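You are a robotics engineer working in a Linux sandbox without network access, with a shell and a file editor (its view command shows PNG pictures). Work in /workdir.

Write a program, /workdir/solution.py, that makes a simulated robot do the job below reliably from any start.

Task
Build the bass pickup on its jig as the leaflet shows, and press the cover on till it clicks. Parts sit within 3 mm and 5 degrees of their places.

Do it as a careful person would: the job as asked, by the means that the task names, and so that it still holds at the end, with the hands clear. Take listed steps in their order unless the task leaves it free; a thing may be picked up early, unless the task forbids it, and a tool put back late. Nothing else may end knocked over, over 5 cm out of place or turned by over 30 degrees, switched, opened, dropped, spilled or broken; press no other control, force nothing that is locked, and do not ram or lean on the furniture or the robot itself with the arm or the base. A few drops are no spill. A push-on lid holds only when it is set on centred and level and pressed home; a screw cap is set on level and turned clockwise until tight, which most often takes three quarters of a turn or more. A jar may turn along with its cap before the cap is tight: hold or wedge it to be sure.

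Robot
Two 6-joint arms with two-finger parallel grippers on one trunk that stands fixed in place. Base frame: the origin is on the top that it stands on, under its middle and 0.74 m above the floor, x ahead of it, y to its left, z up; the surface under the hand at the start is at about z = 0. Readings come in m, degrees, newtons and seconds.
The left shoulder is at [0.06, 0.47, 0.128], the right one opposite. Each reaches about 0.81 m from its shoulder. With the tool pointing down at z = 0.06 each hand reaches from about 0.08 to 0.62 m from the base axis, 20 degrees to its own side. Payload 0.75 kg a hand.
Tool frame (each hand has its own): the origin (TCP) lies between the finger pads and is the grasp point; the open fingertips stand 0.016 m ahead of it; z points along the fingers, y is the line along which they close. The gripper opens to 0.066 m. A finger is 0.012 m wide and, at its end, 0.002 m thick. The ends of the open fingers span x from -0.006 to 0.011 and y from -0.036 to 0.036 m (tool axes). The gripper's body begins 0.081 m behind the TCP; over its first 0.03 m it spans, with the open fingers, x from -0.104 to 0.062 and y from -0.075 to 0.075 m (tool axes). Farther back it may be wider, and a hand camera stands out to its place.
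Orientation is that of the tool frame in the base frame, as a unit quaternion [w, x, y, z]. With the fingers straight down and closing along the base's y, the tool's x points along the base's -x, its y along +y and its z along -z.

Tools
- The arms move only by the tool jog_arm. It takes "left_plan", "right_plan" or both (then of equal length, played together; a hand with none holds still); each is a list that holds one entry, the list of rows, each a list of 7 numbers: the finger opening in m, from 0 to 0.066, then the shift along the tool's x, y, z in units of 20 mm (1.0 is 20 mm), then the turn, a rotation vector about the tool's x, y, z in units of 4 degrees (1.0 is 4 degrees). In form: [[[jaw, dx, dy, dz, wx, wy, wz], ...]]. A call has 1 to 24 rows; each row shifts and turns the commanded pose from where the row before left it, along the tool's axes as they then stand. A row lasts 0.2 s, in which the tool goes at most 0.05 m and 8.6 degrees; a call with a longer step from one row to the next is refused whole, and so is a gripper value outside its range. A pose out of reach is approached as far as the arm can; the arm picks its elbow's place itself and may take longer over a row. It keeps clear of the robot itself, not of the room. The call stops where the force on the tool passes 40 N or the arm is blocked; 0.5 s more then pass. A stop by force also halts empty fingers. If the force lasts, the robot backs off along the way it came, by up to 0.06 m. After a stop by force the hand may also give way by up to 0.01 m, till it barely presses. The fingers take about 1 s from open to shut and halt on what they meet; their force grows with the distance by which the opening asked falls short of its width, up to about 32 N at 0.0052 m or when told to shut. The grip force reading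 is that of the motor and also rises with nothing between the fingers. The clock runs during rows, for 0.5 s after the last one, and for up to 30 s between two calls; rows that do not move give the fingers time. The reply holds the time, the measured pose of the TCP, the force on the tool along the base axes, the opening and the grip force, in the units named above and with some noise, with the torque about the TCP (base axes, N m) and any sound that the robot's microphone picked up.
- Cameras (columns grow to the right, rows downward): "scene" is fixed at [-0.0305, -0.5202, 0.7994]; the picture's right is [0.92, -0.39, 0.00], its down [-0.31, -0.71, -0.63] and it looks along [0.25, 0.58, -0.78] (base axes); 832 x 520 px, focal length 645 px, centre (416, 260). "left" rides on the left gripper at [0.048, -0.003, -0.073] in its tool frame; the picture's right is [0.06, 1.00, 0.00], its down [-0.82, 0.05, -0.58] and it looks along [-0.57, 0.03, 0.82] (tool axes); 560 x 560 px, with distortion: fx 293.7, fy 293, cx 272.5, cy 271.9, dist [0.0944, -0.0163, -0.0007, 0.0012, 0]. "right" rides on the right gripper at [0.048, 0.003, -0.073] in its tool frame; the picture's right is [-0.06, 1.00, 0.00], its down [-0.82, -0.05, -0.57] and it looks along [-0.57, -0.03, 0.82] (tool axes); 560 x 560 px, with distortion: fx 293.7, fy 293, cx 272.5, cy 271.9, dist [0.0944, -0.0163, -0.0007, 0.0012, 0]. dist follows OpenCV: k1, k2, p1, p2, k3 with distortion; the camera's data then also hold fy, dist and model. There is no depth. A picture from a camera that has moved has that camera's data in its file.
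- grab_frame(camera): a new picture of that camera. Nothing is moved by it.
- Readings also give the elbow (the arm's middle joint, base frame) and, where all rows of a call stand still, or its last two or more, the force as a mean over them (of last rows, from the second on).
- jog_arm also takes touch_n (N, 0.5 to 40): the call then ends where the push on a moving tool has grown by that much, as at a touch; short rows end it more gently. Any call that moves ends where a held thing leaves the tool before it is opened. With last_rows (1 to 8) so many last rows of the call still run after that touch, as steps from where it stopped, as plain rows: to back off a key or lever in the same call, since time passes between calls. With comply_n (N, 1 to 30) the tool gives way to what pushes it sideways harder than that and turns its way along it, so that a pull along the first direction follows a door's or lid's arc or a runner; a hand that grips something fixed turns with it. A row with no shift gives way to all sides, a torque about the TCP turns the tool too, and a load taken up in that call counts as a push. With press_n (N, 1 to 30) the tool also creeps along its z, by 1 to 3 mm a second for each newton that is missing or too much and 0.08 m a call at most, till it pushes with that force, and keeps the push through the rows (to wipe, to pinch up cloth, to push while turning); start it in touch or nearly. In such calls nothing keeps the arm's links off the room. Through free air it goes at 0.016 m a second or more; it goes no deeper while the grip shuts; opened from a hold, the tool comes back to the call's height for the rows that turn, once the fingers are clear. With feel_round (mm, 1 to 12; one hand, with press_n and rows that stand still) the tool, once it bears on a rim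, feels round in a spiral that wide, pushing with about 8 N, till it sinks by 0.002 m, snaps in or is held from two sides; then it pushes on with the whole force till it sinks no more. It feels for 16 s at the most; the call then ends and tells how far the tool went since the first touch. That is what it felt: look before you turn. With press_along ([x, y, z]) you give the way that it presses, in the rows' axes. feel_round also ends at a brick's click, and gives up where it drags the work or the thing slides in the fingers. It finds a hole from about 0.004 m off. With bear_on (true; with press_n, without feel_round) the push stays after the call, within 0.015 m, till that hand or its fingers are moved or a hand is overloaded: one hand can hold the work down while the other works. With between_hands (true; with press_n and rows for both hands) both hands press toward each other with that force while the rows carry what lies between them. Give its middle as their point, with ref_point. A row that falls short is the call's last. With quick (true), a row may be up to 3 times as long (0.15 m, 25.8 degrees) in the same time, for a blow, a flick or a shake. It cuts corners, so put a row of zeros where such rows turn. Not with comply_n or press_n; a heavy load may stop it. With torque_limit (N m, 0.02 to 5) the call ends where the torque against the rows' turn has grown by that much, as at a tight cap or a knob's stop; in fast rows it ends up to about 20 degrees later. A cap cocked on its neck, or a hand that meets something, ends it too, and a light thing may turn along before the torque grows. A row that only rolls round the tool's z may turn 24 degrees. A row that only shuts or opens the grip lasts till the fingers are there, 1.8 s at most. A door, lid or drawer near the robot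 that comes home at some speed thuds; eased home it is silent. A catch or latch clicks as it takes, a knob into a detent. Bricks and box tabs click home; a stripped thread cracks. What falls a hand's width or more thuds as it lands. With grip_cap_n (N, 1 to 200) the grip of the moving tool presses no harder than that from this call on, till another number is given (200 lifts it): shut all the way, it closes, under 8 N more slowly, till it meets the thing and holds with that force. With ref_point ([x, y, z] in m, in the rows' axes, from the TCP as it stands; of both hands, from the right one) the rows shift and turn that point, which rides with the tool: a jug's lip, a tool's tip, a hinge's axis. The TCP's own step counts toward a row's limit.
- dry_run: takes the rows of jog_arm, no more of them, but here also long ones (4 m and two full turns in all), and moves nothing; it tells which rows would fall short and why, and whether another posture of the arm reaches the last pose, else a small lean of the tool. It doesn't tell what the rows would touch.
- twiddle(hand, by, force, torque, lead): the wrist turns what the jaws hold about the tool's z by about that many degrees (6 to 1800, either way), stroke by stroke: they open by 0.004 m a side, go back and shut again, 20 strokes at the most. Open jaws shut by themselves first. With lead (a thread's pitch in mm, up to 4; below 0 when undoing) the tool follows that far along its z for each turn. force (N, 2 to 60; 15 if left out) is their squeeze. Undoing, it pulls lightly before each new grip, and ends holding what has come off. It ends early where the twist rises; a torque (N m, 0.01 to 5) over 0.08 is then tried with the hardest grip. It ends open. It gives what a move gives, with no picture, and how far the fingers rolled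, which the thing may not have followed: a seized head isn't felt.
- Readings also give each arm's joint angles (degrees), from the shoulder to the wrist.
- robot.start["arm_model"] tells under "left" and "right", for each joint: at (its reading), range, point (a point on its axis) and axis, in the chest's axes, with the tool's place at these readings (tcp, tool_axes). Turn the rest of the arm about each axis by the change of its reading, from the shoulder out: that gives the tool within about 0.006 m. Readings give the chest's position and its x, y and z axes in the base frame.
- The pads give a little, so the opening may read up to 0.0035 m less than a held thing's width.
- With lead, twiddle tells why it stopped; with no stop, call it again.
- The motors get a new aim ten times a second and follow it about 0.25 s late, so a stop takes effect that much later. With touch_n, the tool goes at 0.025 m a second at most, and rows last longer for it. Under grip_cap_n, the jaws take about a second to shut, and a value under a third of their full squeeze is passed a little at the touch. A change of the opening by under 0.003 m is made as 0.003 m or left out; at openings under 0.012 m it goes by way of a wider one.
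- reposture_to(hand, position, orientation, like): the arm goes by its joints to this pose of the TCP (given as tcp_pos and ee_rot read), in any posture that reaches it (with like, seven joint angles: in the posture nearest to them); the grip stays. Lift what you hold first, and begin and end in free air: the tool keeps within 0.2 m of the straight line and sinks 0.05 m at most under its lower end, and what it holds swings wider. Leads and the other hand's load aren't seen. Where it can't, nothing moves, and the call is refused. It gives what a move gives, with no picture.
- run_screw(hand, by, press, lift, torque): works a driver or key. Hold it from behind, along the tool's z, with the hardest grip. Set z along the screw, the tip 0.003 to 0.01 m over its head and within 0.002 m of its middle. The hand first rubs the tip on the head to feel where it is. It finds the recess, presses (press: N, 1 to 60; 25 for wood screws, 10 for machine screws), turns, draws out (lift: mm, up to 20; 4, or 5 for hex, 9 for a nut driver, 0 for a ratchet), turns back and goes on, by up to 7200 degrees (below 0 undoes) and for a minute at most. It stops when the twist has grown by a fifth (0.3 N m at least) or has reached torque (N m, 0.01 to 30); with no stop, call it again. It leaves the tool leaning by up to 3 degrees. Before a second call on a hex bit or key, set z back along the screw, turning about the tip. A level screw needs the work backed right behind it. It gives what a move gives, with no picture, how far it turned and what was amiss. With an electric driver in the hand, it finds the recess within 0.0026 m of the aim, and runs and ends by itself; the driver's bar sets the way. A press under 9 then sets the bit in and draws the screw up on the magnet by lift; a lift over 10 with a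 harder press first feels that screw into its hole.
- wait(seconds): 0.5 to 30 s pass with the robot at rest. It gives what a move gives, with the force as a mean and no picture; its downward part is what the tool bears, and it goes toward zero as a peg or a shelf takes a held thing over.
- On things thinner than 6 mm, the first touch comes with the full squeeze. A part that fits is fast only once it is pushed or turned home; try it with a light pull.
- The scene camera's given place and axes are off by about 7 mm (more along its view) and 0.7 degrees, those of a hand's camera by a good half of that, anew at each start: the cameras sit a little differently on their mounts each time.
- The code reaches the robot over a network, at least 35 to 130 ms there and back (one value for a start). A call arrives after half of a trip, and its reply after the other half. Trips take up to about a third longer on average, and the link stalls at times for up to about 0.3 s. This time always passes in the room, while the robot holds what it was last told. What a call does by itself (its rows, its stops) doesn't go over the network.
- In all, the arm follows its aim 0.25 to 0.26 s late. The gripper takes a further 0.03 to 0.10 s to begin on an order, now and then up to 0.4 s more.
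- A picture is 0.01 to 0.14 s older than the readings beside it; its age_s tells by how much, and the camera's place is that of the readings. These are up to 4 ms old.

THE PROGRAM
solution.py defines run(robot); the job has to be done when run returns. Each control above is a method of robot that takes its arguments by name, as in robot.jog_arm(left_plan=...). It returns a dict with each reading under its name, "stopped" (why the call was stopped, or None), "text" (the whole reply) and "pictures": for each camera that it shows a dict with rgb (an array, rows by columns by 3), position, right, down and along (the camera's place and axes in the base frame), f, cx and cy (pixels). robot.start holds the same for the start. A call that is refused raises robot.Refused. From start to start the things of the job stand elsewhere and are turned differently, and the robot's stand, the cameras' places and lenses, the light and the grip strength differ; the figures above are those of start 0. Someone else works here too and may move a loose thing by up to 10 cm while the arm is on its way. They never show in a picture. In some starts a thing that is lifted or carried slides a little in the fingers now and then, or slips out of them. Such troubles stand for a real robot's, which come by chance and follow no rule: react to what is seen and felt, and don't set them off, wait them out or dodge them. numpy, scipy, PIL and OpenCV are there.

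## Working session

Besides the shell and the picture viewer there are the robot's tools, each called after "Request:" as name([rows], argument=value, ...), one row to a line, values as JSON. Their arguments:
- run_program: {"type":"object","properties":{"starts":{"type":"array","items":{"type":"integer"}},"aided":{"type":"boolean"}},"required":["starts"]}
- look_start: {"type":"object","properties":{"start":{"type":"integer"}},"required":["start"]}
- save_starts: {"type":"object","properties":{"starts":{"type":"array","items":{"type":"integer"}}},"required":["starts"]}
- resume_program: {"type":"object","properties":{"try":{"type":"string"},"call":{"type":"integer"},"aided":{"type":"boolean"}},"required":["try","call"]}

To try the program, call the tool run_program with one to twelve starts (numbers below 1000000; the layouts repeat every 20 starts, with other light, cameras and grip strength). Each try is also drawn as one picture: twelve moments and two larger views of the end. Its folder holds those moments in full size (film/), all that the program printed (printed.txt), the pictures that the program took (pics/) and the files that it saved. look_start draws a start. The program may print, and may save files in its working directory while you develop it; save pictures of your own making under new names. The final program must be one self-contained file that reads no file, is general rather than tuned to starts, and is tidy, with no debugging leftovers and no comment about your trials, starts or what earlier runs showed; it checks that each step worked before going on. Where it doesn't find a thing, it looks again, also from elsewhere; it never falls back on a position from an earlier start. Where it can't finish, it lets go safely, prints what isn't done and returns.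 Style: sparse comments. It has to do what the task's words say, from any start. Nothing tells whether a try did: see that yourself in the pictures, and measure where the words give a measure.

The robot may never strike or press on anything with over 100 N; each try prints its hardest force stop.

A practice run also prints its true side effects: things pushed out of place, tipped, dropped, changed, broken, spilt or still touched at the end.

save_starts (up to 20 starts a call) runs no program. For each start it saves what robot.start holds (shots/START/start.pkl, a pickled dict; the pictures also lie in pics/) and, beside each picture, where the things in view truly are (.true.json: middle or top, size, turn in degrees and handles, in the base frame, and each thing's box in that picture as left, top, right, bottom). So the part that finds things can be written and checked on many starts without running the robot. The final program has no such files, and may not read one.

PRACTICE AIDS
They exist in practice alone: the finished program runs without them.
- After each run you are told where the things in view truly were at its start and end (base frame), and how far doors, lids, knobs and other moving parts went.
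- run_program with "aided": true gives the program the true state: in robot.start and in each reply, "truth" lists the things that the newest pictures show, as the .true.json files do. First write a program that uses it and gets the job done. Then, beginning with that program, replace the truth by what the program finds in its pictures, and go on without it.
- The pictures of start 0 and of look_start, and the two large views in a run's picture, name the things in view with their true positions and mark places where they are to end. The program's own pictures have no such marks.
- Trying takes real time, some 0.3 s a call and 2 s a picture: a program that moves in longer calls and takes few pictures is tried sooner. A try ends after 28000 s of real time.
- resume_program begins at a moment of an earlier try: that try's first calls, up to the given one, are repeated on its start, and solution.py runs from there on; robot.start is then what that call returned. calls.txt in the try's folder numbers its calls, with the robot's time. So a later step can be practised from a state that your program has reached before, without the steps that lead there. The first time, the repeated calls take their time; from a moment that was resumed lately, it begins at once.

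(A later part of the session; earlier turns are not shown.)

```bash
cd /workdir/dev; ls -la; cat build.py; cat s_geo.py
```

```text
total 12688
drwxr-xr-x 2 agent agent    4096 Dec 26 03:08 .
drwxr-xr-x 7 agent agent    4096 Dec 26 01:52 ..
-rw-r--r-- 1 agent agent 1254328 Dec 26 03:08 a.png
-rw-r--r-- 1 agent agent    2327 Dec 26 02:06 an1.py
-rw-r--r-- 1 agent agent   42480 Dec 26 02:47 b.png
-rw-r--r-- 1 agent agent   10188 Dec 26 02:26 ba.pkl
-rw-r--r-- 1 agent agent    3198 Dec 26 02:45 ba.py
-rw-r--r-- 1 agent agent    1758 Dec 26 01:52 base0.py
-rw-r--r-- 1 agent agent    3591 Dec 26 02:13 base1.py
-rw-r--r-- 1 agent agent     556 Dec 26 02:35 build.py
-rw-r--r-- 1 agent agent    1740 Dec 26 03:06 dbg.py
-rw-r--r-- 1 agent agent     572 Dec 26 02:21 g1.py
-rw-r--r-- 1 agent agent    1321 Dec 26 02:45 g10.py
-rw-r--r-- 1 agent agent     511 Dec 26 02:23 g2.py
-rw-r--r-- 1 agent agent    1030 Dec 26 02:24 g3.py
-rw-r--r-- 1 agent agent    1707 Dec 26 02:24 g4.py
-rw-r--r-- 1 agent agent    1293 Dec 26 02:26 g5.py
-rw-r--r-- 1 agent agent    1122 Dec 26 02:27 g6.py
-rw-r--r-- 1 agent agent     616 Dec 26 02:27 g7.py
-rw-r--r-- 1 agent agent    3002 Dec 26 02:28 g8.py
-rw-r--r-- 1 agent agent    1282 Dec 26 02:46 g9.py
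-rw-r--r-- 1 agent agent    1109 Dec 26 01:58 kin0.py
-rw-r--r-- 1 agent agent    1511 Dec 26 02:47 lay.py
-rw-r--r-- 1 agent agent 3773256 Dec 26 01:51 m0.png
-rw-r--r-- 1 agent agent 3825526 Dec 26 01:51 m1.png
-rw-r--r-- 1 agent agent 3810686 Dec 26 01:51 m2.png
-rw-r--r-- 1 agent agent     626 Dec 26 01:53 mont.py
-rw-r--r-- 1 agent agent   10044 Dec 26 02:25 poses.pkl
-rw-r--r-- 1 agent agent    1214 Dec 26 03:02 rv.py
-rw-r--r-- 1 agent agent    9966 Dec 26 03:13 s_arm.py
-rw-r--r-- 1 agent agent    2052 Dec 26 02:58 s_cal.py
-rw-r--r-- 1 agent agent    9802 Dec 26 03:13 s_find.py
-rw-r--r-- 1 agent agent    9336 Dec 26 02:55 s_fit.py
-rw-r--r-- 1 agent agent    1575 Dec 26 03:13 s_geo.py
-rw-r--r-- 1 agent agent    3256 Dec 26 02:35 s_kin.py
-rw-r--r-- 1 agent agent   12439 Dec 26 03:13 s_plan.py
-rw-r--r-- 1 agent agent    5672 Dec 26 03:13 s_shapes.py
-rw-r--r-- 1 agent agent     582 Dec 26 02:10 sheet.py
-rw-r--r-- 1 agent agent    2832 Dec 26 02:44 shp.py
-rw-r--r-- 1 agent agent     761 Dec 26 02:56 t1.py
-rw-r--r-- 1 agent agent     946 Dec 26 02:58 t2.py
-rw-r--r-- 1 agent agent     850 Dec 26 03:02 t3.py
-rw-r--r-- 1 agent agent     760 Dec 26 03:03 t4.py
-rw-r--r-- 1 agent agent    1345 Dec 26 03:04 t5.py
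-rw-r--r-- 1 agent agent    1200 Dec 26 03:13 t6.py
-rw-r--r-- 1 agent agent     651 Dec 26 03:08 t7.py
-rw-r--r-- 1 agent agent    1858 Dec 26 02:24 v_cal.py
-rw-r--r-- 1 agent agent    9273 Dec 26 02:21 v_fit.py
-rw-r--r-- 1 agent agent    1230 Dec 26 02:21 v_geo.py
-rw-r--r-- 1 agent agent    3256 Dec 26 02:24 v_kin.py
-rw-r--r-- 1 agent agent    1550 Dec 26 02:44 vis.py
-rw-r--r-- 1 agent agent    1675 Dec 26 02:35 x1.py
-rw-r--r-- 1 agent agent    3845 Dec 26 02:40 x2.py
-rw-r--r-- 1 agent agent    1796 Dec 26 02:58 x3.py
-rw-r--r-- 1 agent agent     805 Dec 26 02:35 x_base.py
import sys,re
final='--final' in sys.argv
files=[a for a in sys.argv[1:] if not a.startswith('--')]
head=[];body=[]
for f in ['s_geo.py']+([] if final else ['dbg.py'])+['s_fit.py','s_shapes.py','s_kin.py','s_cal.py','s_arm.py']+files:
    part=[]
    for l in open('/workdir/dev/'+f).read().split('\n'):
        if re.match(r'from (s_\w+|dbg) import',l): continue
        if final and l.rstrip().endswith('#DBG'): continue
        part.append(l)
    body.append('\n'.join(part).strip('\n'))
open('/workdir/solution.py','w').write('\n\n\n'.join(body)+'\n')
import copy
import itertools

import cv2
import numpy as np
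from scipy.spatial.transform import Rotation

UP = np.array([0.0, 0.0, 1.0])


def turn(vec):
    return cv2.Rodrigues(np.asarray(vec, float))[0]


def rot(axis, degrees):
    return turn(np.eye(3)["xyz".index(axis)] * np.radians(degrees))


def rotvec(R):
    return Rotation.from_matrix(R).as_rotvec()


def pose(p=(0, 0, 0), R=None):
    T = np.eye(4)
    T[:3, 3] = p
    if R is not None:
        T[:3, :3] = R
    return T


def inv(T):
    return pose(-T[:3, :3].T @ T[:3, 3], T[:3, :3].T)


def apply(T, P):
    return np.asarray(P, float) @ T[:3, :3].T + T[:3, 3]


def nudge(T, d):
    """Shifts a pose and turns it about its own origin, along the outer axes."""
    return pose(T[:3, 3] + d[:3], turn(d[3:]) @ T[:3, :3])


def raised(T, height):
    return pose(T[:3, 3] + UP * height, T[:3, :3])


def gap(A, B):
    """The nudge that takes pose B to pose A."""
    return np.r_[A[:3, 3] - B[:3, 3], rotvec(A[:3, :3] @ B[:3, :3].T)]


def unit(v):
    v = np.asarray(v, float)
    return v / np.maximum(np.linalg.norm(v, axis=-1, keepdims=True), 1e-12)


def spread(mm, degrees):
    """Information matrix of a pose known to so many mm and degrees."""
    s = np.r_[np.broadcast_to(mm, 3), np.radians(np.broadcast_to(degrees, 3))]
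    return np.diag(1.0 / s ** 2)


def turned(info, R):
    """An information matrix given along the axes R, along the outer ones."""
    B = np.kron(np.eye(2), R)
    return B @ info @ B.T


def angle(a, b):
    return np.degrees(np.arccos(np.clip(np.dot(a, b), -1, 1)))
```

```bash
cd /workdir/dev; cat s_fit.py; cat s_shapes.py
```

```text
from s_geo import *
# ---- shapes

ANY, LIGHT, DARK = (0, 0, 0), (0.58, 0.58, 0.58), (-0.58, -0.58, -0.58)
RED, WARM, COOL = (0.6, -0.9, -0.5), (1.0, 0.0, -1.0), (-1.0, 0.0, 1.0)


class Shape:
    """Edge samples of a thing: point, inward normal of its outline, the two faces, inner colour."""

    def __init__(self, step=2.0, convex=False):
        self.step, self.convex, self.rows, self.boxes, self.rods = step, convex, [], [], []

    def add(self, P, T, A, B, tint, weight=1.0):
        n = len(P)
        cols = [np.broadcast_to(np.asarray(v, float), (n, 3)) for v in (P, T, A, B, tint)]
        self.rows.append(np.hstack(cols + [np.full((n, 1), weight)]))
        self.data = np.vstack(self.rows)

    def line(self, a, b, A, B, tint=ANY, weight=1.0, count=None):
        a, b = np.array(a, float), np.array(b, float)
        n = count or max(1, round(np.linalg.norm(b - a) / self.step))
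        self.add(a + np.outer((np.arange(n) + 0.5) / n, b - a), unit(b - a), A, B, tint, weight)

    def arc(self, c, r, start, sweep, cap, side, tint, weight=1.0, count=None):
        n = count or max(2, round(r * np.radians(abs(sweep)) / self.step))
        a = np.radians(start + sweep * (np.arange(n) + 0.5) / n)
        out = np.c_[np.cos(a), np.sin(a), 0 * a]
        self.add(np.array(c) + r * out, np.cross(UP, out), cap * UP, side * out, tint, weight)

    def rect(self, c, hx, hy, r=0.0, cap=1, side=1, tint=ANY, weight=1.0):
        c = np.array(c, float)
        for k in range(4):
            R = rot("z", 90 * k)
            u, v = (hx, hy) if k % 2 == 0 else (hy, hx)
            self.line(c + R @ [u, r - v, 0], c + R @ [u, v - r, 0], cap * UP, side * R[:, 0], tint, weight)
            if r:
                self.arc(c + R @ [u - r, v - r, 0], r, 90 * k, 90, cap, side, tint, weight)

    def ring(self, c, r, count, cap=1, side=0, tint=ANY, weight=1.0):
        self.arc(c, r, 0, 360, cap, side, tint, weight, count)

    def solid(self, low, high):
        self.boxes.append((np.array(low, float), np.array(high, float)))

    def seen_from(self, eye):
        """Samples that face the eye, given in the thing's own frame."""
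        rows = [self.data]
        for c, r, height, count in self.rods:
            flat = (eye - c) * [1, 1, 0]
            far = np.linalg.norm(flat)
            if far > 1.5 * r:
                for sign in (-1, 1):
                    n = turn(UP * sign * np.arccos(r / far)) @ unit(flat)
                    P = c + r * n + np.outer((np.arange(count) + 0.5) / count, UP * height)
                    rows.append(np.c_[P, np.tile(np.r_[UP, unit(flat), unit(flat), ANY, 1.0], (count, 1))])
        D = np.vstack(rows)
        ray = unit(eye - D[:, :3])
        facing = np.maximum((ray * D[:, 6:9]).sum(1), (ray * D[:, 9:12]).sum(1)) > 0.08
        return D[facing if self.convex else facing & ~self.hides(D[:, :3], eye)]

    def hides(self, P, eye, margin=-0.3):
        hidden = np.zeros(len(P), bool)
        d = eye - P
        d = np.where(np.abs(d) < 1e-9, 1e-9, d)
        for low, high in self.boxes:
            a, b = (low - margin - P) / d, (high + margin - P) / d
            hidden |= np.maximum(np.minimum(a, b).max(1), 0) < np.minimum(np.maximum(a, b).min(1), 1)
        return hidden


# ---- pictures

class View:
    """A picture with its distortion taken out. T is the camera's pose in the board frame."""

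    def __init__(self, pic):
        rgb = np.asarray(pic["rgb"], np.uint8)
        self.f, self.c = float(pic["f"]), np.array([pic["cx"], pic["cy"]], float)
        self.free = np.full(rgb.shape[:2], 255, np.uint8)
        if pic.get("dist") is not None:
            K = np.array([[self.f, 0, self.c[0]], [0, pic.get("fy", self.f), self.c[1]], [0, 0, 1]])
            flat = np.array([[self.f, 0, self.c[0]], [0, self.f, self.c[1]], [0, 0, 1]])
            maps = cv2.initUndistortRectifyMap(K, np.array(pic["dist"], float), None, flat, rgb.shape[1::-1], cv2.CV_32FC1)
            rgb = cv2.remap(rgb, *maps, cv2.INTER_CUBIC, borderMode=cv2.BORDER_REPLICATE)
            self.free = cv2.remap(self.free, *maps, cv2.INTER_NEAREST)
        self.free = cv2.erode(self.free, np.ones((5, 5), np.uint8), borderValue=0)
        self.rgb = rgb
        self.img = cv2.GaussianBlur(rgb.astype(np.float32), (0, 0), 0.6)
        u, _, v = np.linalg.svd(np.array([pic["right"], pic["down"], pic["along"]], float).T)
        self.read = pose(np.array(pic["position"]) * 1000.0, u @ v)
        self.T = self.read.copy()

    def pixels(self, C):
        return C[..., :2] / np.maximum(C[..., 2:], 1e-3) * self.f + self.c

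    def project(self, P):
        return self.pixels(apply(inv(self.T), P))

    def rays(self, uv):
        uv = np.asarray(uv, float)
        return np.concatenate([(uv - self.c) / self.f, np.ones(uv.shape[:-1] + (1,))], -1) @ self.T[:3, :3].T

    def on_plane(self, uv, z):
        d = self.rays(uv)
        return self.T[:3, 3] + d * ((z - self.T[2, 3]) / np.minimum(d[..., 2:], -1e-3))

    def sample(self, image, uv):
        uv = np.asarray(uv, np.float32)
        return cv2.remap(image, uv[..., 0], uv[..., 1], cv2.INTER_LINEAR)

    def clear(self, uv):
        u, v = np.moveaxis(np.clip(np.nan_to_num(uv) + 0.5, 0, np.array(self.free.shape[::-1]) - 1).astype(int), -1, 0)
        return self.free[v, u] > 0


class Edges:
    """The picture's edges found across the outline of a shape at pose T."""

    def __init__(self, view, shape, T, reach, blockers=()):
        eye = view.T[:3, 3]
        D = shape.seen_from(apply(inv(T), eye))
        P = apply(T, D[:, :3])
        keep = apply(inv(view.T), P)[:, 2] > 15
        for other, at in blockers:
            keep &= ~other.hides(apply(inv(at), P), apply(inv(at), eye), 0.7)
        uv = view.project(P)
        keep &= view.clear(uv)
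        D, P, uv = D[keep], P[keep], uv[keep]
        self.count, self.local, self.uv = len(D), D[:, :3], uv
        if not self.count:
            return
        along = unit(view.project(P + 0.1 * D[:, 3:6] @ T[:3, :3].T) - uv)
        self.n = n = np.c_[along[:, 1], -along[:, 0]]
        C = apply(inv(view.T), P)
        g = view.f / C[:, 2:] * np.c_[n, -(n * C[:, :2]).sum(1) / C[:, 2]] @ view.T[:3, :3].T
        self.J = np.c_[g, np.cross(P - T[:3, 3], g)]
        stride = max(1.0, reach / 16)
        s = np.arange(-np.ceil(reach / stride) - 2, np.ceil(reach / stride) + 2.1) * stride
        grid = uv[:, None] + s[None, :, None] * n[:, None]
        img = view.img if stride < 1.5 else cv2.GaussianBlur(view.img, (0, 0), stride / 2)
        colour = sum(view.sample(img, grid + k * along[:, None]) for k in (-1.5, 0, 1.5)) / 3
        step = (colour[:, 2:] - colour[:, :-2]) / 2
        tint = D[:, 12:15]
        power = np.where(tint.any(1)[:, None], (step * tint[:, None]).sum(2), np.linalg.norm(step, axis=2))
        a, b, c = power[:, :-2], power[:, 1:-1], power[:, 2:]
        peak = (b > a) & (b >= c) & view.clear(grid[:, 2:-2])
        level = 2.0 + 0.02 * colour[:, 2:-2].mean(2)
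        strength = np.where(peak, np.maximum(b, 0) ** 2 / (b ** 2 + level ** 2), 0)
        strength *= np.clip(b / np.maximum(power.max(1, keepdims=True), 1e-3) * 2.0, 0.3, 1)
        where = s[2:-2] + stride * 0.5 * (a - c) / np.minimum(a - 2 * b + c, -1e-6)
        best = np.argsort(-strength, 1)[:, :4]
        self.strength = np.take_along_axis(strength, best, 1)
        self.offset = np.clip(np.take_along_axis(where, best, 1), -99, 99)
        self.weight = D[:, 15]

    def match(self, d, sigma):
        """Weight and mean offset of the edges that agree with the nudge d."""
        r = self.offset - (self.J @ d)[:, None]
        w = self.strength * np.exp(-0.5 * (r / sigma) ** 2)
        total = w.sum(1)
        return total / (total + 0.15) * self.weight, (w * self.offset).sum(1) / (total + 1e-12)

    def agreement(self, sigma=1.0):
        return (self.strength * np.exp(-0.5 * (self.offset / sigma) ** 2)).max(1)


class Fit:
    def __init__(self, T, info, score, count):
        self.T, self.info, self.score, self.count = T, info, score, count


def fit(views, shape, T, prior, reach=8.0, blockers=(), start=None):
    """Pose of a shape from its edges in one or more views, held near T by the prior."""
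    views = views if isinstance(views, list) else [views]
    now = T if start is None else start
    while True:
        found = [e for e in (Edges(v, shape, now, reach, blockers) for v in views) if e.count]
        if not found:
            return Fit(T, np.zeros((6, 6)), 0.0, 0)
        d, pull = np.zeros(6), gap(T, now)
        for sigma in np.geomspace(max(reach * 0.6, 1.0), max(reach * 0.22, 0.6), 7):
            info, b = np.zeros((6, 6)), np.zeros(6)
            for e in found:
                w, offset = e.match(d, sigma)
                Jw = e.J * (w / (2.0 * sigma ** 2))[:, None]
                info += Jw.T @ e.J
                b += Jw.T @ offset
            d = np.linalg.solve(info + prior, b + prior @ pull)
        now = nudge(now, d)
        if reach <= 2.5:
            break
        reach = max(reach * 0.55, 2.5)
    found = [e for e in (Edges(v, shape, now, 3.0, blockers) for v in views) if e.count]
    weight = sum(e.weight.sum() for e in found)
    score = sum(e.agreement() @ e.weight for e in found) / max(weight, 1e-6)
    return Fit(now, info, score, sum(e.count for e in found))
from s_fit import *
# ---- the things of the job, in mm: each has its length along y and its foot at z = 0

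BOARD_TOP, JIG_TOP, REST_TOP = 13.0, 31.0, 21.0
FLOOR, LEDGE, PIN_TOP = 1.9, 6.65, 12.9
ROWS, HOLES = (11.53, -11.53), (-28.5, -9.5, 9.5, 28.5)
RACK_HOLES = np.array([(x, -189.25 + 36.03 * k) for x in (-46.86, -2.74) for k in (-1.5, -0.5, 0.5, 1.5)])
LEAFLET_PLACE = pose((183, 0, 4.5), rot("y", 29))
RESTS = {"baseplate": (-44.9, 205.4, REST_TOP), "magnet": (30.6, 205.4, REST_TOP)}


def stripe_shape():
    s = Shape(3.0)
    s.rect((-37.4, 0, 31.75), 4.58, 70.25, side=0, tint=RED)
    return s


def board_shape():
    s = stripe_shape()
    s.rect((0, 0, JIG_TOP - 0.25), 44.48, 74.58)
    s.solid((-44.5, -74.5, BOARD_TOP), (44.5, 74.5, JIG_TOP - 0.25))
    s.step = 5.0
    s.rect((25.35, 0, BOARD_TOP - 0.4), 115, 280, tint=WARM)
    s.rect((25.35, 0, BOARD_TOP), 110.35, 275.5, side=0, tint=COOL)
    s.solid((-89.6, -280, 0), (140.3, 280, BOARD_TOP - 0.4))
    s.step = 4.0
    s.rect((-24.8, -189.25, 20.55), 38.12, 71.3, 5.5)
    s.solid((-62, -259, BOARD_TOP), (12, -120, 20.55))
    for x, y in RACK_HOLES:
        s.ring((x, y, 20.55), 5.12, 10, tint=DARK)
    return s


def pins_shape():
    s = Shape()
    for y in (-51.1, 51.1):
        s.ring((0, y, JIG_TOP + 7.0), 1.83, 10)
        s.rods.append((np.array([0, y, JIG_TOP + 0.5]), 1.83, 5.5, 5))
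    return s


def plate_shape():
    s = Shape(1.5)
    s.solid((-22.5, -43.3, 0), (22.5, 43.3, FLOOR))
    s.solid((-6, -55, 0), (6, 55, FLOOR))
    for i in (-1, 1):
        s.rect((0, i * 39.35, LEDGE), 22.48, 4.0)
        s.solid((-22.5, i * 39.35 - 4, 0), (22.5, i * 39.35 + 4, LEDGE))
        s.solid((i * 21.55 - 0.9, -36, 0), (i * 21.55 + 0.9, 36, LEDGE))
        for x, z, face in ((22.48, 6.9, UP), (20.6, 6.9, UP), (22.48, 0, (i, 0, 0))):
            s.line((i * x, -35.3, z), (i * x, 35.3, z), face, face, count=24)
        s.ring((0, i * 51.15, FLOOR), 2.28, 12)
        s.line((-1.6, i * 56.1, FLOOR), (1.6, i * 56.1, FLOOR), UP, UP, count=4)
        for j in (-1, 1):
            s.line((j * 6, i * 43.4, FLOOR), (j * 6, i * 51.7, FLOOR), UP, UP, count=6)
            s.arc((j * 1.6, i * 51.7, FLOOR), 4.4, np.degrees(np.arctan2(i, j)) - 45, 90, 1, 0, ANY, count=4)
            s.rods.append((np.array([j * ROWS[0], i * 38.07, LEDGE + 0.5]), 1.2, 4.8, 4))
            s.ring((j * ROWS[0], i * 38.07, PIN_TOP - 0.6), 1.2, 8)
    return s


def magnet_shape():
    s = Shape(1.5)
    s.rect((0, 0, 4.75), 5.47, 34.05)
    s.solid((-5.4, -34, 0), (5.4, 34, 4.75))
    return s


def coil_shape(faces):
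    s = Shape(1.5)
    s.solid((-10, -36, 0), (10, 36, 12.3))
    s.solid((-6, -41, 0), (6, 41, 12.3))
    for cap in faces:
        z = 6.15 + 6.15 * cap
        s.rect((0, 0, z), 10.92, 42.05, 7.6, cap)
        for y in HOLES:
            s.ring((0, y, z), 4.98, 20, cap, tint=-cap * np.array(LIGHT))
        for y in (-38.03, 38.03):
            s.ring((0, y, z), 1.52, 10, cap, tint=-cap * np.array(LIGHT))
    return s


def pole_shape(aloft):
    """A pole's sides mirror what it stands on, so they show well only aloft."""
    s = Shape(convex=True)
    s.solid((-4.2, -4.2, 0), (4.2, 4.2, 20))
    for cap in (-1, 1):
        s.ring((0, 0, 10 + 10 * cap), 3.9, 20, cap)
        s.ring((0, 0, 10 + 9.15 * cap), 4.75, 24, cap, 1 if aloft else 0)
    if aloft:
        s.rods.append((np.array([0, 0, 1.0]), 4.75, 18.0, 14))
    return s


class LyingPole(Shape):
    """A pole with its y up. What shows of it is the band that mirrors the room above."""

    def seen_from(self, eye):
        band, middle = Shape(1.2), 90 - np.degrees(np.arctan2(eye[0], eye[1])) / 2
        for side, ends in ((-1, (18.5, 1.5)), (1, (1.5, 18.5))):
            out = rot("z", middle - 43 * side)[:, 0]
            band.line(*(4.75 * out + UP * z for z in ends[::-1]), out, out, LIGHT)
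            band.arc(UP * (10 + 9.6 * side), 4.4, middle - 40, 80, side, 1, ANY, count=8)
        return band.data


def cover_shape():
    s = Shape(2.0)
    s.rect((0, 0, 19.2), 25.5, 46.5, 4.5)
    s.rect((0, 0, 0), 25.5, 46.5, 4.5, cap=-1, tint=DARK)
    s.solid((-24.5, -45.5, 0), (24.5, 45.5, 19.2))
    for x in ROWS:
        for y in HOLES:
            s.ring((x, y, 19.2), 5.6, 16)
    return s


def leaflet_shape():
    """The leaflet's front face, with z up its slope."""
    s = Shape(6.0)
    corners = [(0, 210, 200), (0, 210, 0), (0, -210, 0), (0, -210, 200)]
    for a, b in zip(corners, corners[1:]):
        s.line(a, b, (-1, 0, 0), (-1, 0, 0), LIGHT)
    s.solid((1, -212, 0), (3, 212, 285))
    return s


STRIPE, BOARD, JIG_PINS, PLATE, MAGNET = stripe_shape(), board_shape(), pins_shape(), plate_shape(), magnet_shape()
COIL, WHOLE_COIL, POLE, WHOLE_POLE = coil_shape([1]), coil_shape([1, -1]), pole_shape(False), pole_shape(True)
COVER, LEAFLET, LYING_POLE = cover_shape(), leaflet_shape(), LyingPole()
LYING_POLE.boxes = POLE.boxes

# ---- the fingers, in the tool frame

TIP = np.array([3.8, 0.0, 16.0])
FINGER = np.array([(8.72, 0, 16), (-1.13, 0, 16), (-28.7, 7.7, -60), (-28.7, 60, -60), (19.9, 26.5, -40), (8.72, 2, 16)])
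KNUCKLE = np.array([(25, 8, -41), (25, 70, -41), (-28.7, 90, -60), (-28.7, 9, -60)])


def finger(points, side, opening):
    return (points + [0, opening / 2 - 0.07, 0]) * [1, side, 1]


def fingers_shape(opening):
    s = Shape()
    for side in (-1, 1):
        P = finger(FINGER, side, opening)
        for i, j, begin, end, count in ((0, 1, 0.15, 0.85, 10), (1, 2, 0.03, 0.85, 25), (4, 5, 0.27, 0.96, 20)):
            a, b = (P[i] + (P[j] - P[i]) * t for t in (begin, end)[::side])
            s.line(a, b, -UP, -UP, DARK, count=count)
    return s
```

```bash
cd /workdir/dev; cat s_kin.py; cat s_cal.py; cat s_arm.py
```

```text
from s_geo import *
# ---- kinematics


def swing(axis, a, b):
    """Angle about the axis that takes direction a to direction b."""
    return np.arctan2(axis @ np.cross(a, b), a @ b - (a @ axis) * (b @ axis))


class Chain:
    """Kinematics of one arm in the base frame."""

    def __init__(self, start, side):
        model = start["arm_model"][side]
        moving = [i for i, a in enumerate(model["axis"]) if np.any(a)]
        chest = np.array(start["chest position"])
        self.moving, self.zero = moving, np.radians(model["at"])[moving]
        self.range = np.radians(model["range"])[moving]
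        self.points = (np.array(model["point"])[moving] + chest) * 1000.0
        self.axes = unit(np.array(model["axis"])[moving])
        u, _, v = np.linalg.svd(np.array(model["tool_axes"]).T)
        self.tool = pose((np.array(model["tcp"]) + chest) * 1000.0, u @ v)
        self.shoulder = self.points[1]
        self.wrist = apply(inv(self.tool), self.points[4])

    def joints(self, q):
        """Tool pose, and each joint's axis and a point on it."""
        R, t, axes, points = np.eye(3), np.zeros(3), np.empty((6, 3)), np.empty((6, 3))
        for j, (a, p, d) in enumerate(zip(self.axes, self.points, q - self.zero)):
            axes[j], points[j] = R @ a, R @ p + t
            R = R @ turn(a * d)
            t = points[j] - R @ p
        return pose(t, R) @ self.tool, axes, points

    def forward(self, q):
        return self.joints(q)[0]

    def load(self, q):
        """Gravity's torque on each joint, up to a factor."""
        T, axes, points = self.joints(q)
        masses = ((points[2], 0.6, 2), (points[4], 0.5, 3), (apply(T, (0, 0, -105)), 0.7, 6))
        torque = np.zeros(6)
        for at, mass, carried_by in masses:
            torque[:carried_by] -= mass * (np.cross(at - points, UP) * axes).sum(1)[:carried_by] / 1000.0
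        return torque

    def solve(self, T, near):
        """Joint angles of a tool pose, elbow up, or None where it is out of reach."""
        a, p, d = self.axes, self.points, np.zeros(6)
        reach, upper, fore = apply(T, self.wrist) - p[1], p[2] - p[1], p[4] - p[2]
        bend = (reach @ reach - upper @ upper - fore @ fore) / (2 * np.linalg.norm(upper) * np.linalg.norm(fore))
        if abs(bend) > 0.995:
            return None
        now = swing(a[2], upper, fore)
        d[2] = np.sign(now) * np.arccos(bend) - now
        d[0] = swing(a[0], upper + fore, reach)
        R = turn(a[0] * d[0])
        d[1] = swing(a[1], upper + turn(a[2] * d[2]) @ fore, R.T @ reach)
        rest = (R @ turn(a[1] * d[1]) @ turn(a[2] * d[2])).T @ T[:3, :3] @ self.tool[:3, :3].T
        last, now = rest @ a[5], swing(a[4], a[3], a[5])
        d[4] = np.sign(now) * np.arccos(np.clip(a[3] @ last, -1, 1)) - now
        d[3] = swing(a[3], turn(a[4] * d[4]) @ a[5], last)
        rest = (turn(a[3] * d[3]) @ turn(a[4] * d[4])).T @ rest
        d[5] = swing(a[5], a[4], rest @ a[4])
        q = near + (self.zero + d - near + np.pi) % (2 * np.pi) - np.pi
        got, axes, points = self.joints(q)
        return q + np.linalg.lstsq(twists(axes, points, got[:3, 3]), gap(T, got), rcond=1e-5)[0]


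def twists(axes, points, at):
    return np.vstack([np.cross(axes, at - points).T, axes.T])
from s_kin import *


class Calibration:
    """Where a hand truly is on the board for given joint readings, learnt from its pictures.

    The unknowns are the base's shift, and each joint's zero and give under load.
    """

    def __init__(self, chain, shift):
        self.chain, self.seen = chain, []
        self.first = np.r_[shift, np.zeros(12)]
        sigma = np.r_[30, 30, 2, np.radians([3, 2, 2, 4, 3.5, 3, 0.01, 2, 3, 5, 5, 0.01])]
        self.prior = np.diag(1 / sigma ** 2)
        self.x, self.cov = self.first.copy(), np.diag(sigma ** 2)

    def model(self, q):
        """The tool's pose and how it moves with each unknown."""
        x, load = self.x, self.chain.load(q)
        T, axes, points = self.chain.joints(q + x[3:9] + x[9:] * load)
        J = twists(axes, points, T[:3, 3])
        return pose(T[:3, 3] + x[:3], T[:3, :3]), np.hstack([np.eye(6)[:, :3], J, J * load])

    def readings(self, T, near):
        """The joint readings that put the tool at T."""
        true = self.chain.solve(pose(T[:3, 3] - self.x[:3], T[:3, :3]), near)
        if true is None:
            return None
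        return true - self.x[3:9] - self.x[9:] * self.chain.load(true - self.x[3:9])

    def learn(self, q, T, info):
        self.seen = self.seen[:20] + self.seen[20:][-25:] + [(q, T, np.linalg.inv(info + spread(300, 60)))]
        for _ in range(2 if len(self.seen) < 6 else 1):
            H, b = self.prior.copy(), self.prior @ (self.first - self.x)
            for q, T, cov in self.seen:
                guess, J = self.model(q)
                W, r = np.linalg.inv(cov + self.play(J)), gap(T, guess)
                W = W / max(1.0, r @ W @ r / 12)
                H += J.T @ W @ J
                b += J.T @ W @ r
            self.x += np.linalg.solve(H, b)
        self.cov = np.linalg.inv(H)

    def play(self, J):
        return J[:, 3:9] @ J[:, 3:9].T * np.radians(0.06) ** 2 + np.linalg.inv(spread(0.2, 0.08))

    def predict(self, q):
        T, J = self.model(q)
        return T, J @ self.cov @ J.T + self.play(J)
from s_cal import *
from s_shapes import *
from dbg import *  #DBG
# ---- arms

WAIST_LIMIT = np.radians(76.3)
SAG = np.radians([0, -1.7, -1.8, 0, 0, 0])
FRICTION = np.radians([0.3, 0.52, 0.33, 0.15, 0.15, 0.2])


class Trouble(Exception):
    """A step that went wrong and may be tried again."""


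def lever(p):
    """Takes a nudge about the point p to the same motion about the origin."""
    A = np.eye(6)
    A[:3, 3:] = np.cross(p, np.eye(3)).T
    return A


class Arm:
    """One arm with its camera. Poses are those of the tool in the board frame."""

    def __init__(self, robot, side):
        self.robot, self.side, self.chain = robot, side, Chain(robot.start, side)
        self.mount = inv(self.chain.tool) @ View(robot.start["pictures"][side]).read
        self.cal, self.offset = Calibration(self.chain, np.zeros(3)), np.zeros(6)
        self.read(robot.start)
        self.lag = np.c_[SAG, FRICTION, np.zeros(6)]
        self.lag_cov = np.tile(np.diag(np.radians([0.3, 0.15, 0.1]) ** 2), (6, 1, 1))
        self.jaw, self.command, self.synced, self.parked = 66.0, self.command_for(self.q, self.q), False, False

    def read(self, reply):
        w, x, y, z = reply[self.side + "_ee_rot"]
        T = pose(np.array(reply[self.side + "_tcp_pos"]) * 1000.0, Rotation.from_quat([x, y, z, w]).as_matrix())
        rough = np.radians(reply[self.side + "_joint angles"])[self.chain.moving]
        exact = self.chain.solve(T, rough)
        self.q = rough if exact is None or np.abs(exact - rough).max() > 0.02 else exact
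        self.width, self.reply = reply[self.side + "_grip_width"] * 1000.0, reply

    @property
    def pose(self):
        return nudge(self.cal.model(self.q)[0], self.offset)

    def joints_for(self, T):
        return self.cal.readings(nudge(T, -self.offset), self.chain.zero * [1, 1, 1, 0, 1, 0])

    def sync(self):
        """Makes the commanded pose known again."""
        T = self.chain.forward(self.command)
        x, y, z, w = Rotation.from_matrix(T[:3, :3]).as_quat().tolist()
        like = np.zeros(7)
        like[self.chain.moving] = np.degrees(self.command)
        self.read(self.robot.reposture_to(hand=self.side, position=(T[:3, 3] / 1000).tolist(),
                                          orientation=[w, x, y, z], like=like.tolist()))
        self.synced = True
        note_move(self, "sync")  #DBG

    def send(self, commands, **options):
        """Plays joint commands, one a row. Tells whether all of them ran."""
        rows, last = [], self.chain.forward(self.command)
        for q in commands:
            T = self.chain.forward(np.r_[min(q[0], WAIST_LIMIT), q[1:]])
            step = inv(last) @ T
            rows.append([self.jaw / 1000, *(step[:3, 3] / 20).tolist(), *(np.degrees(rotvec(step[:3, :3])) / 4).tolist()])
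            last = T
        for k in range(0, len(rows), 24):
            reply = self.robot.jog_arm(**{self.side + "_plan": [rows[k:k + 24]]}, **options)
            self.read(reply)
            q = commands[min(k + 23, len(rows) - 1)]
            self.command = np.r_[min(q[0], WAIST_LIMIT), q[1:]]
            note_move(self, options)  #DBG
            if reply["stopped"] or any("out of reach" in key for key in reply):
                log("STOP", self.side, reply["stopped"], [v for k, v in reply.items() if "out of reach" in k])  #DBG
                self.command, self.synced = self.q.copy(), False
                return False
        return True

    def glide(self, corners, mm=35.0, degrees=7.0, rest=1, **options):
        """Plays a path of joint commands in rows no longer than given."""
        commands, last = [], self.command
        for q in corners:
            d = gap(self.chain.forward(q), self.chain.forward(last))
            n = int(max(np.linalg.norm(d[:3]) / mm, np.degrees(np.linalg.norm(d[3:])) / degrees, np.degrees(np.abs(q - last).max()) / degrees)) + 1
            commands += [last + (q - last) * (k + 1) / n for k in range(n)]
            last = q
        return self.send(commands + [last] * rest, **options)

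    def command_for(self, q, coming_from):
        """The command that makes the joints come to rest at q against gravity and friction."""
        way = np.clip((q - coming_from) / np.radians(0.15), -1, 1)
        return q + (self.lag * np.c_[self.chain.load(q), way, np.ones(6)]).sum(1)

    def learn_lag(self, moved):
        """Refines sag and friction from a free move whose last stretch turned the joints so far."""
        terms = np.c_[self.chain.load(self.q), np.sign(moved), np.ones(6)]
        for j in np.flatnonzero(np.abs(moved) > np.radians(0.25)):
            h, P = terms[j], self.lag_cov[j]
            miss = self.command[j] - self.q[j] - h @ self.lag[j]
            gain = P @ h / (h @ P @ h + np.radians(0.17) ** 2)
            self.lag[j] += gain * np.clip(miss, -0.007, 0.007)
            P += np.diag([0, 0, np.radians(0.02) ** 2]) - np.outer(gain, h @ P)

    def route(self, start, end):
        """Joint readings along a way on which the wrist goes straight and the fingertips rise evenly."""
        ends = [self.chain.forward(q) for q in (start, end)]
        a, b = (np.r_[apply(T, self.chain.wrist)[:2], apply(T, TIP)[2]] for T in ends)
        n = int(max(np.linalg.norm(b - a) / 30, np.degrees(np.abs(end - start).max()) / 6.5)) + 1
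        way = []
        for t in np.arange(1, n + 1) / n:
            q = start + (end - start) * t
            R = self.chain.forward(q)[:3, :3]
            straight = self.chain.solve(pose(a + (b - a) * t - np.r_[R[:2] @ self.chain.wrist, R[2] @ TIP], R), q)
            way.append(q if straight is None else straight)
        return way

    def move(self, *poses, mm=35.0, rest=1, jaw=None, free=True):
        self.jaw = self.jaw if jaw is None else jaw
        commands, last = [], self.q
        for T in poses:
            commands += commands[-1:]
            goal = self.joints_for(T)
            if goal is None:
                raise Trouble("a pose is out of reach")
            for q in self.route(last, goal):
                commands.append(self.command_for(q, last))
                moved, last = q - last, q
        if not self.glide(commands, mm, rest=rest):
            raise Trouble("the %s arm was stopped" % self.side)
        if free:
            self.learn_lag(moved)

    def settle(self, T, side=0.8, height=1.0, tries=6, points=(TIP,)):
        """Aims again until these points of the tool are near enough to where T has them."""
        for _ in range(tries):
            d = apply(T, points) - apply(self.pose, points)
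            log("   settle", d.ravel())  #DBG
            if np.hypot(d[:, 0], d[:, 1]).max() < side and np.abs(d[:, 2]).max() < height:
                return True
            self.move(T, mm=6.0, rest=0)
        return False

    def grip(self, opening, **options):
        self.jaw = opening
        self.send([self.command] * 2, **options)

    def picture(self):
        view = View(self.robot.grab_frame(camera=self.side)["pictures"][self.side])
        note_picture(self, view)  #DBG
        return view

    def find_fingers(self, view):
        """Learns how the camera sits on its mount from the fingers' dark outline."""
        view, outline, shape, best = copy.copy(view), copy.copy(view), fingers_shape(self.width), None
        grey = view.img.max(2)
        outline.img = np.dstack([np.maximum(grey, 1.4 * np.percentile(grey[len(grey) // 2:], 25) + 5)] * 3)
        view.T = outline.T = self.mount
        ray = unit(TIP - self.mount[:3, 3])
        for depth in (0, -7, 7, -14, 14, -21, 21):
            for aside in (0, -5, 5):
                found = fit(outline, shape, pose(), spread(6, 0.3), 25, start=pose(ray * depth + [0, aside, 0]))
                found = fit(view, shape, pose(), spread(6, 0.3), 4, start=found.T)
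                best = found if best is None or found.score > best.score else best
            if best.score > 0.93:
                break
        log(self.side, "fingers", best.score, gap(inv(best.T) @ self.mount, self.mount) * DEG)  #DBG
        if best.score > 0.82:
            self.mount = inv(best.T) @ self.mount
        return best.score > 0.82

    def mask_fingers(self, view):
        hidden, view.whole = np.zeros_like(view.free), view.free.copy()
        for side in (-1, 1):
            for points in (FINGER, KNUCKLE):
                uv = view.pixels(apply(inv(self.mount), finger(points, side, self.width)))
                cv2.fillPoly(hidden, [np.round(np.clip(uv, -5000, 5000)).astype(np.int32)], 255)
        view.free[cv2.dilate(hidden, np.ones((7, 7), np.uint8)) > 0] = 0

    def locate(self, view, blockers=(), tries=1, shape=BOARD):
        """Finds where the picture was taken from by the board's edges, and learns from it."""
        tool, cov = self.cal.predict(self.q)
        view.T, A = tool @ self.mount, lever(tool[:3, 3])
        cov = A @ cov @ A.T
        doubt = np.sqrt(np.trace(cov[3:, 3:])) * view.f
        rng, best = np.random.default_rng(0), None
        for k in range(tries):
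            start = nudge(pose(), np.linalg.cholesky(cov) @ rng.normal(size=6) * (0.7 if k else 0))
            found = fit(view, shape, pose(), np.linalg.inv(cov), np.clip(3 * doubt, 5, 25), blockers, start)
            best = found if best is None or found.score * found.count > best.score * best.count else best
        good = best.score > 0.5 and best.count > 40
        if good:
            view.T = inv(best.T) @ view.T
            self.cal.learn(self.q, inv(best.T) @ tool, A.T @ best.info @ A)
        self.offset = gap(view.T @ inv(self.mount), self.cal.model(self.q)[0])
        log("  look", self.side, view.name, round(best.score, 2), best.count, gap(view.T @ inv(self.mount), tool) * DEG)  #DBG
        note_pose(view)  #DBG
        return good

    def look(self, blockers=(), tries=1):
        view = self.picture()
        self.mask_fingers(view)
        view.located = self.locate(view, blockers, tries)
        return view
```

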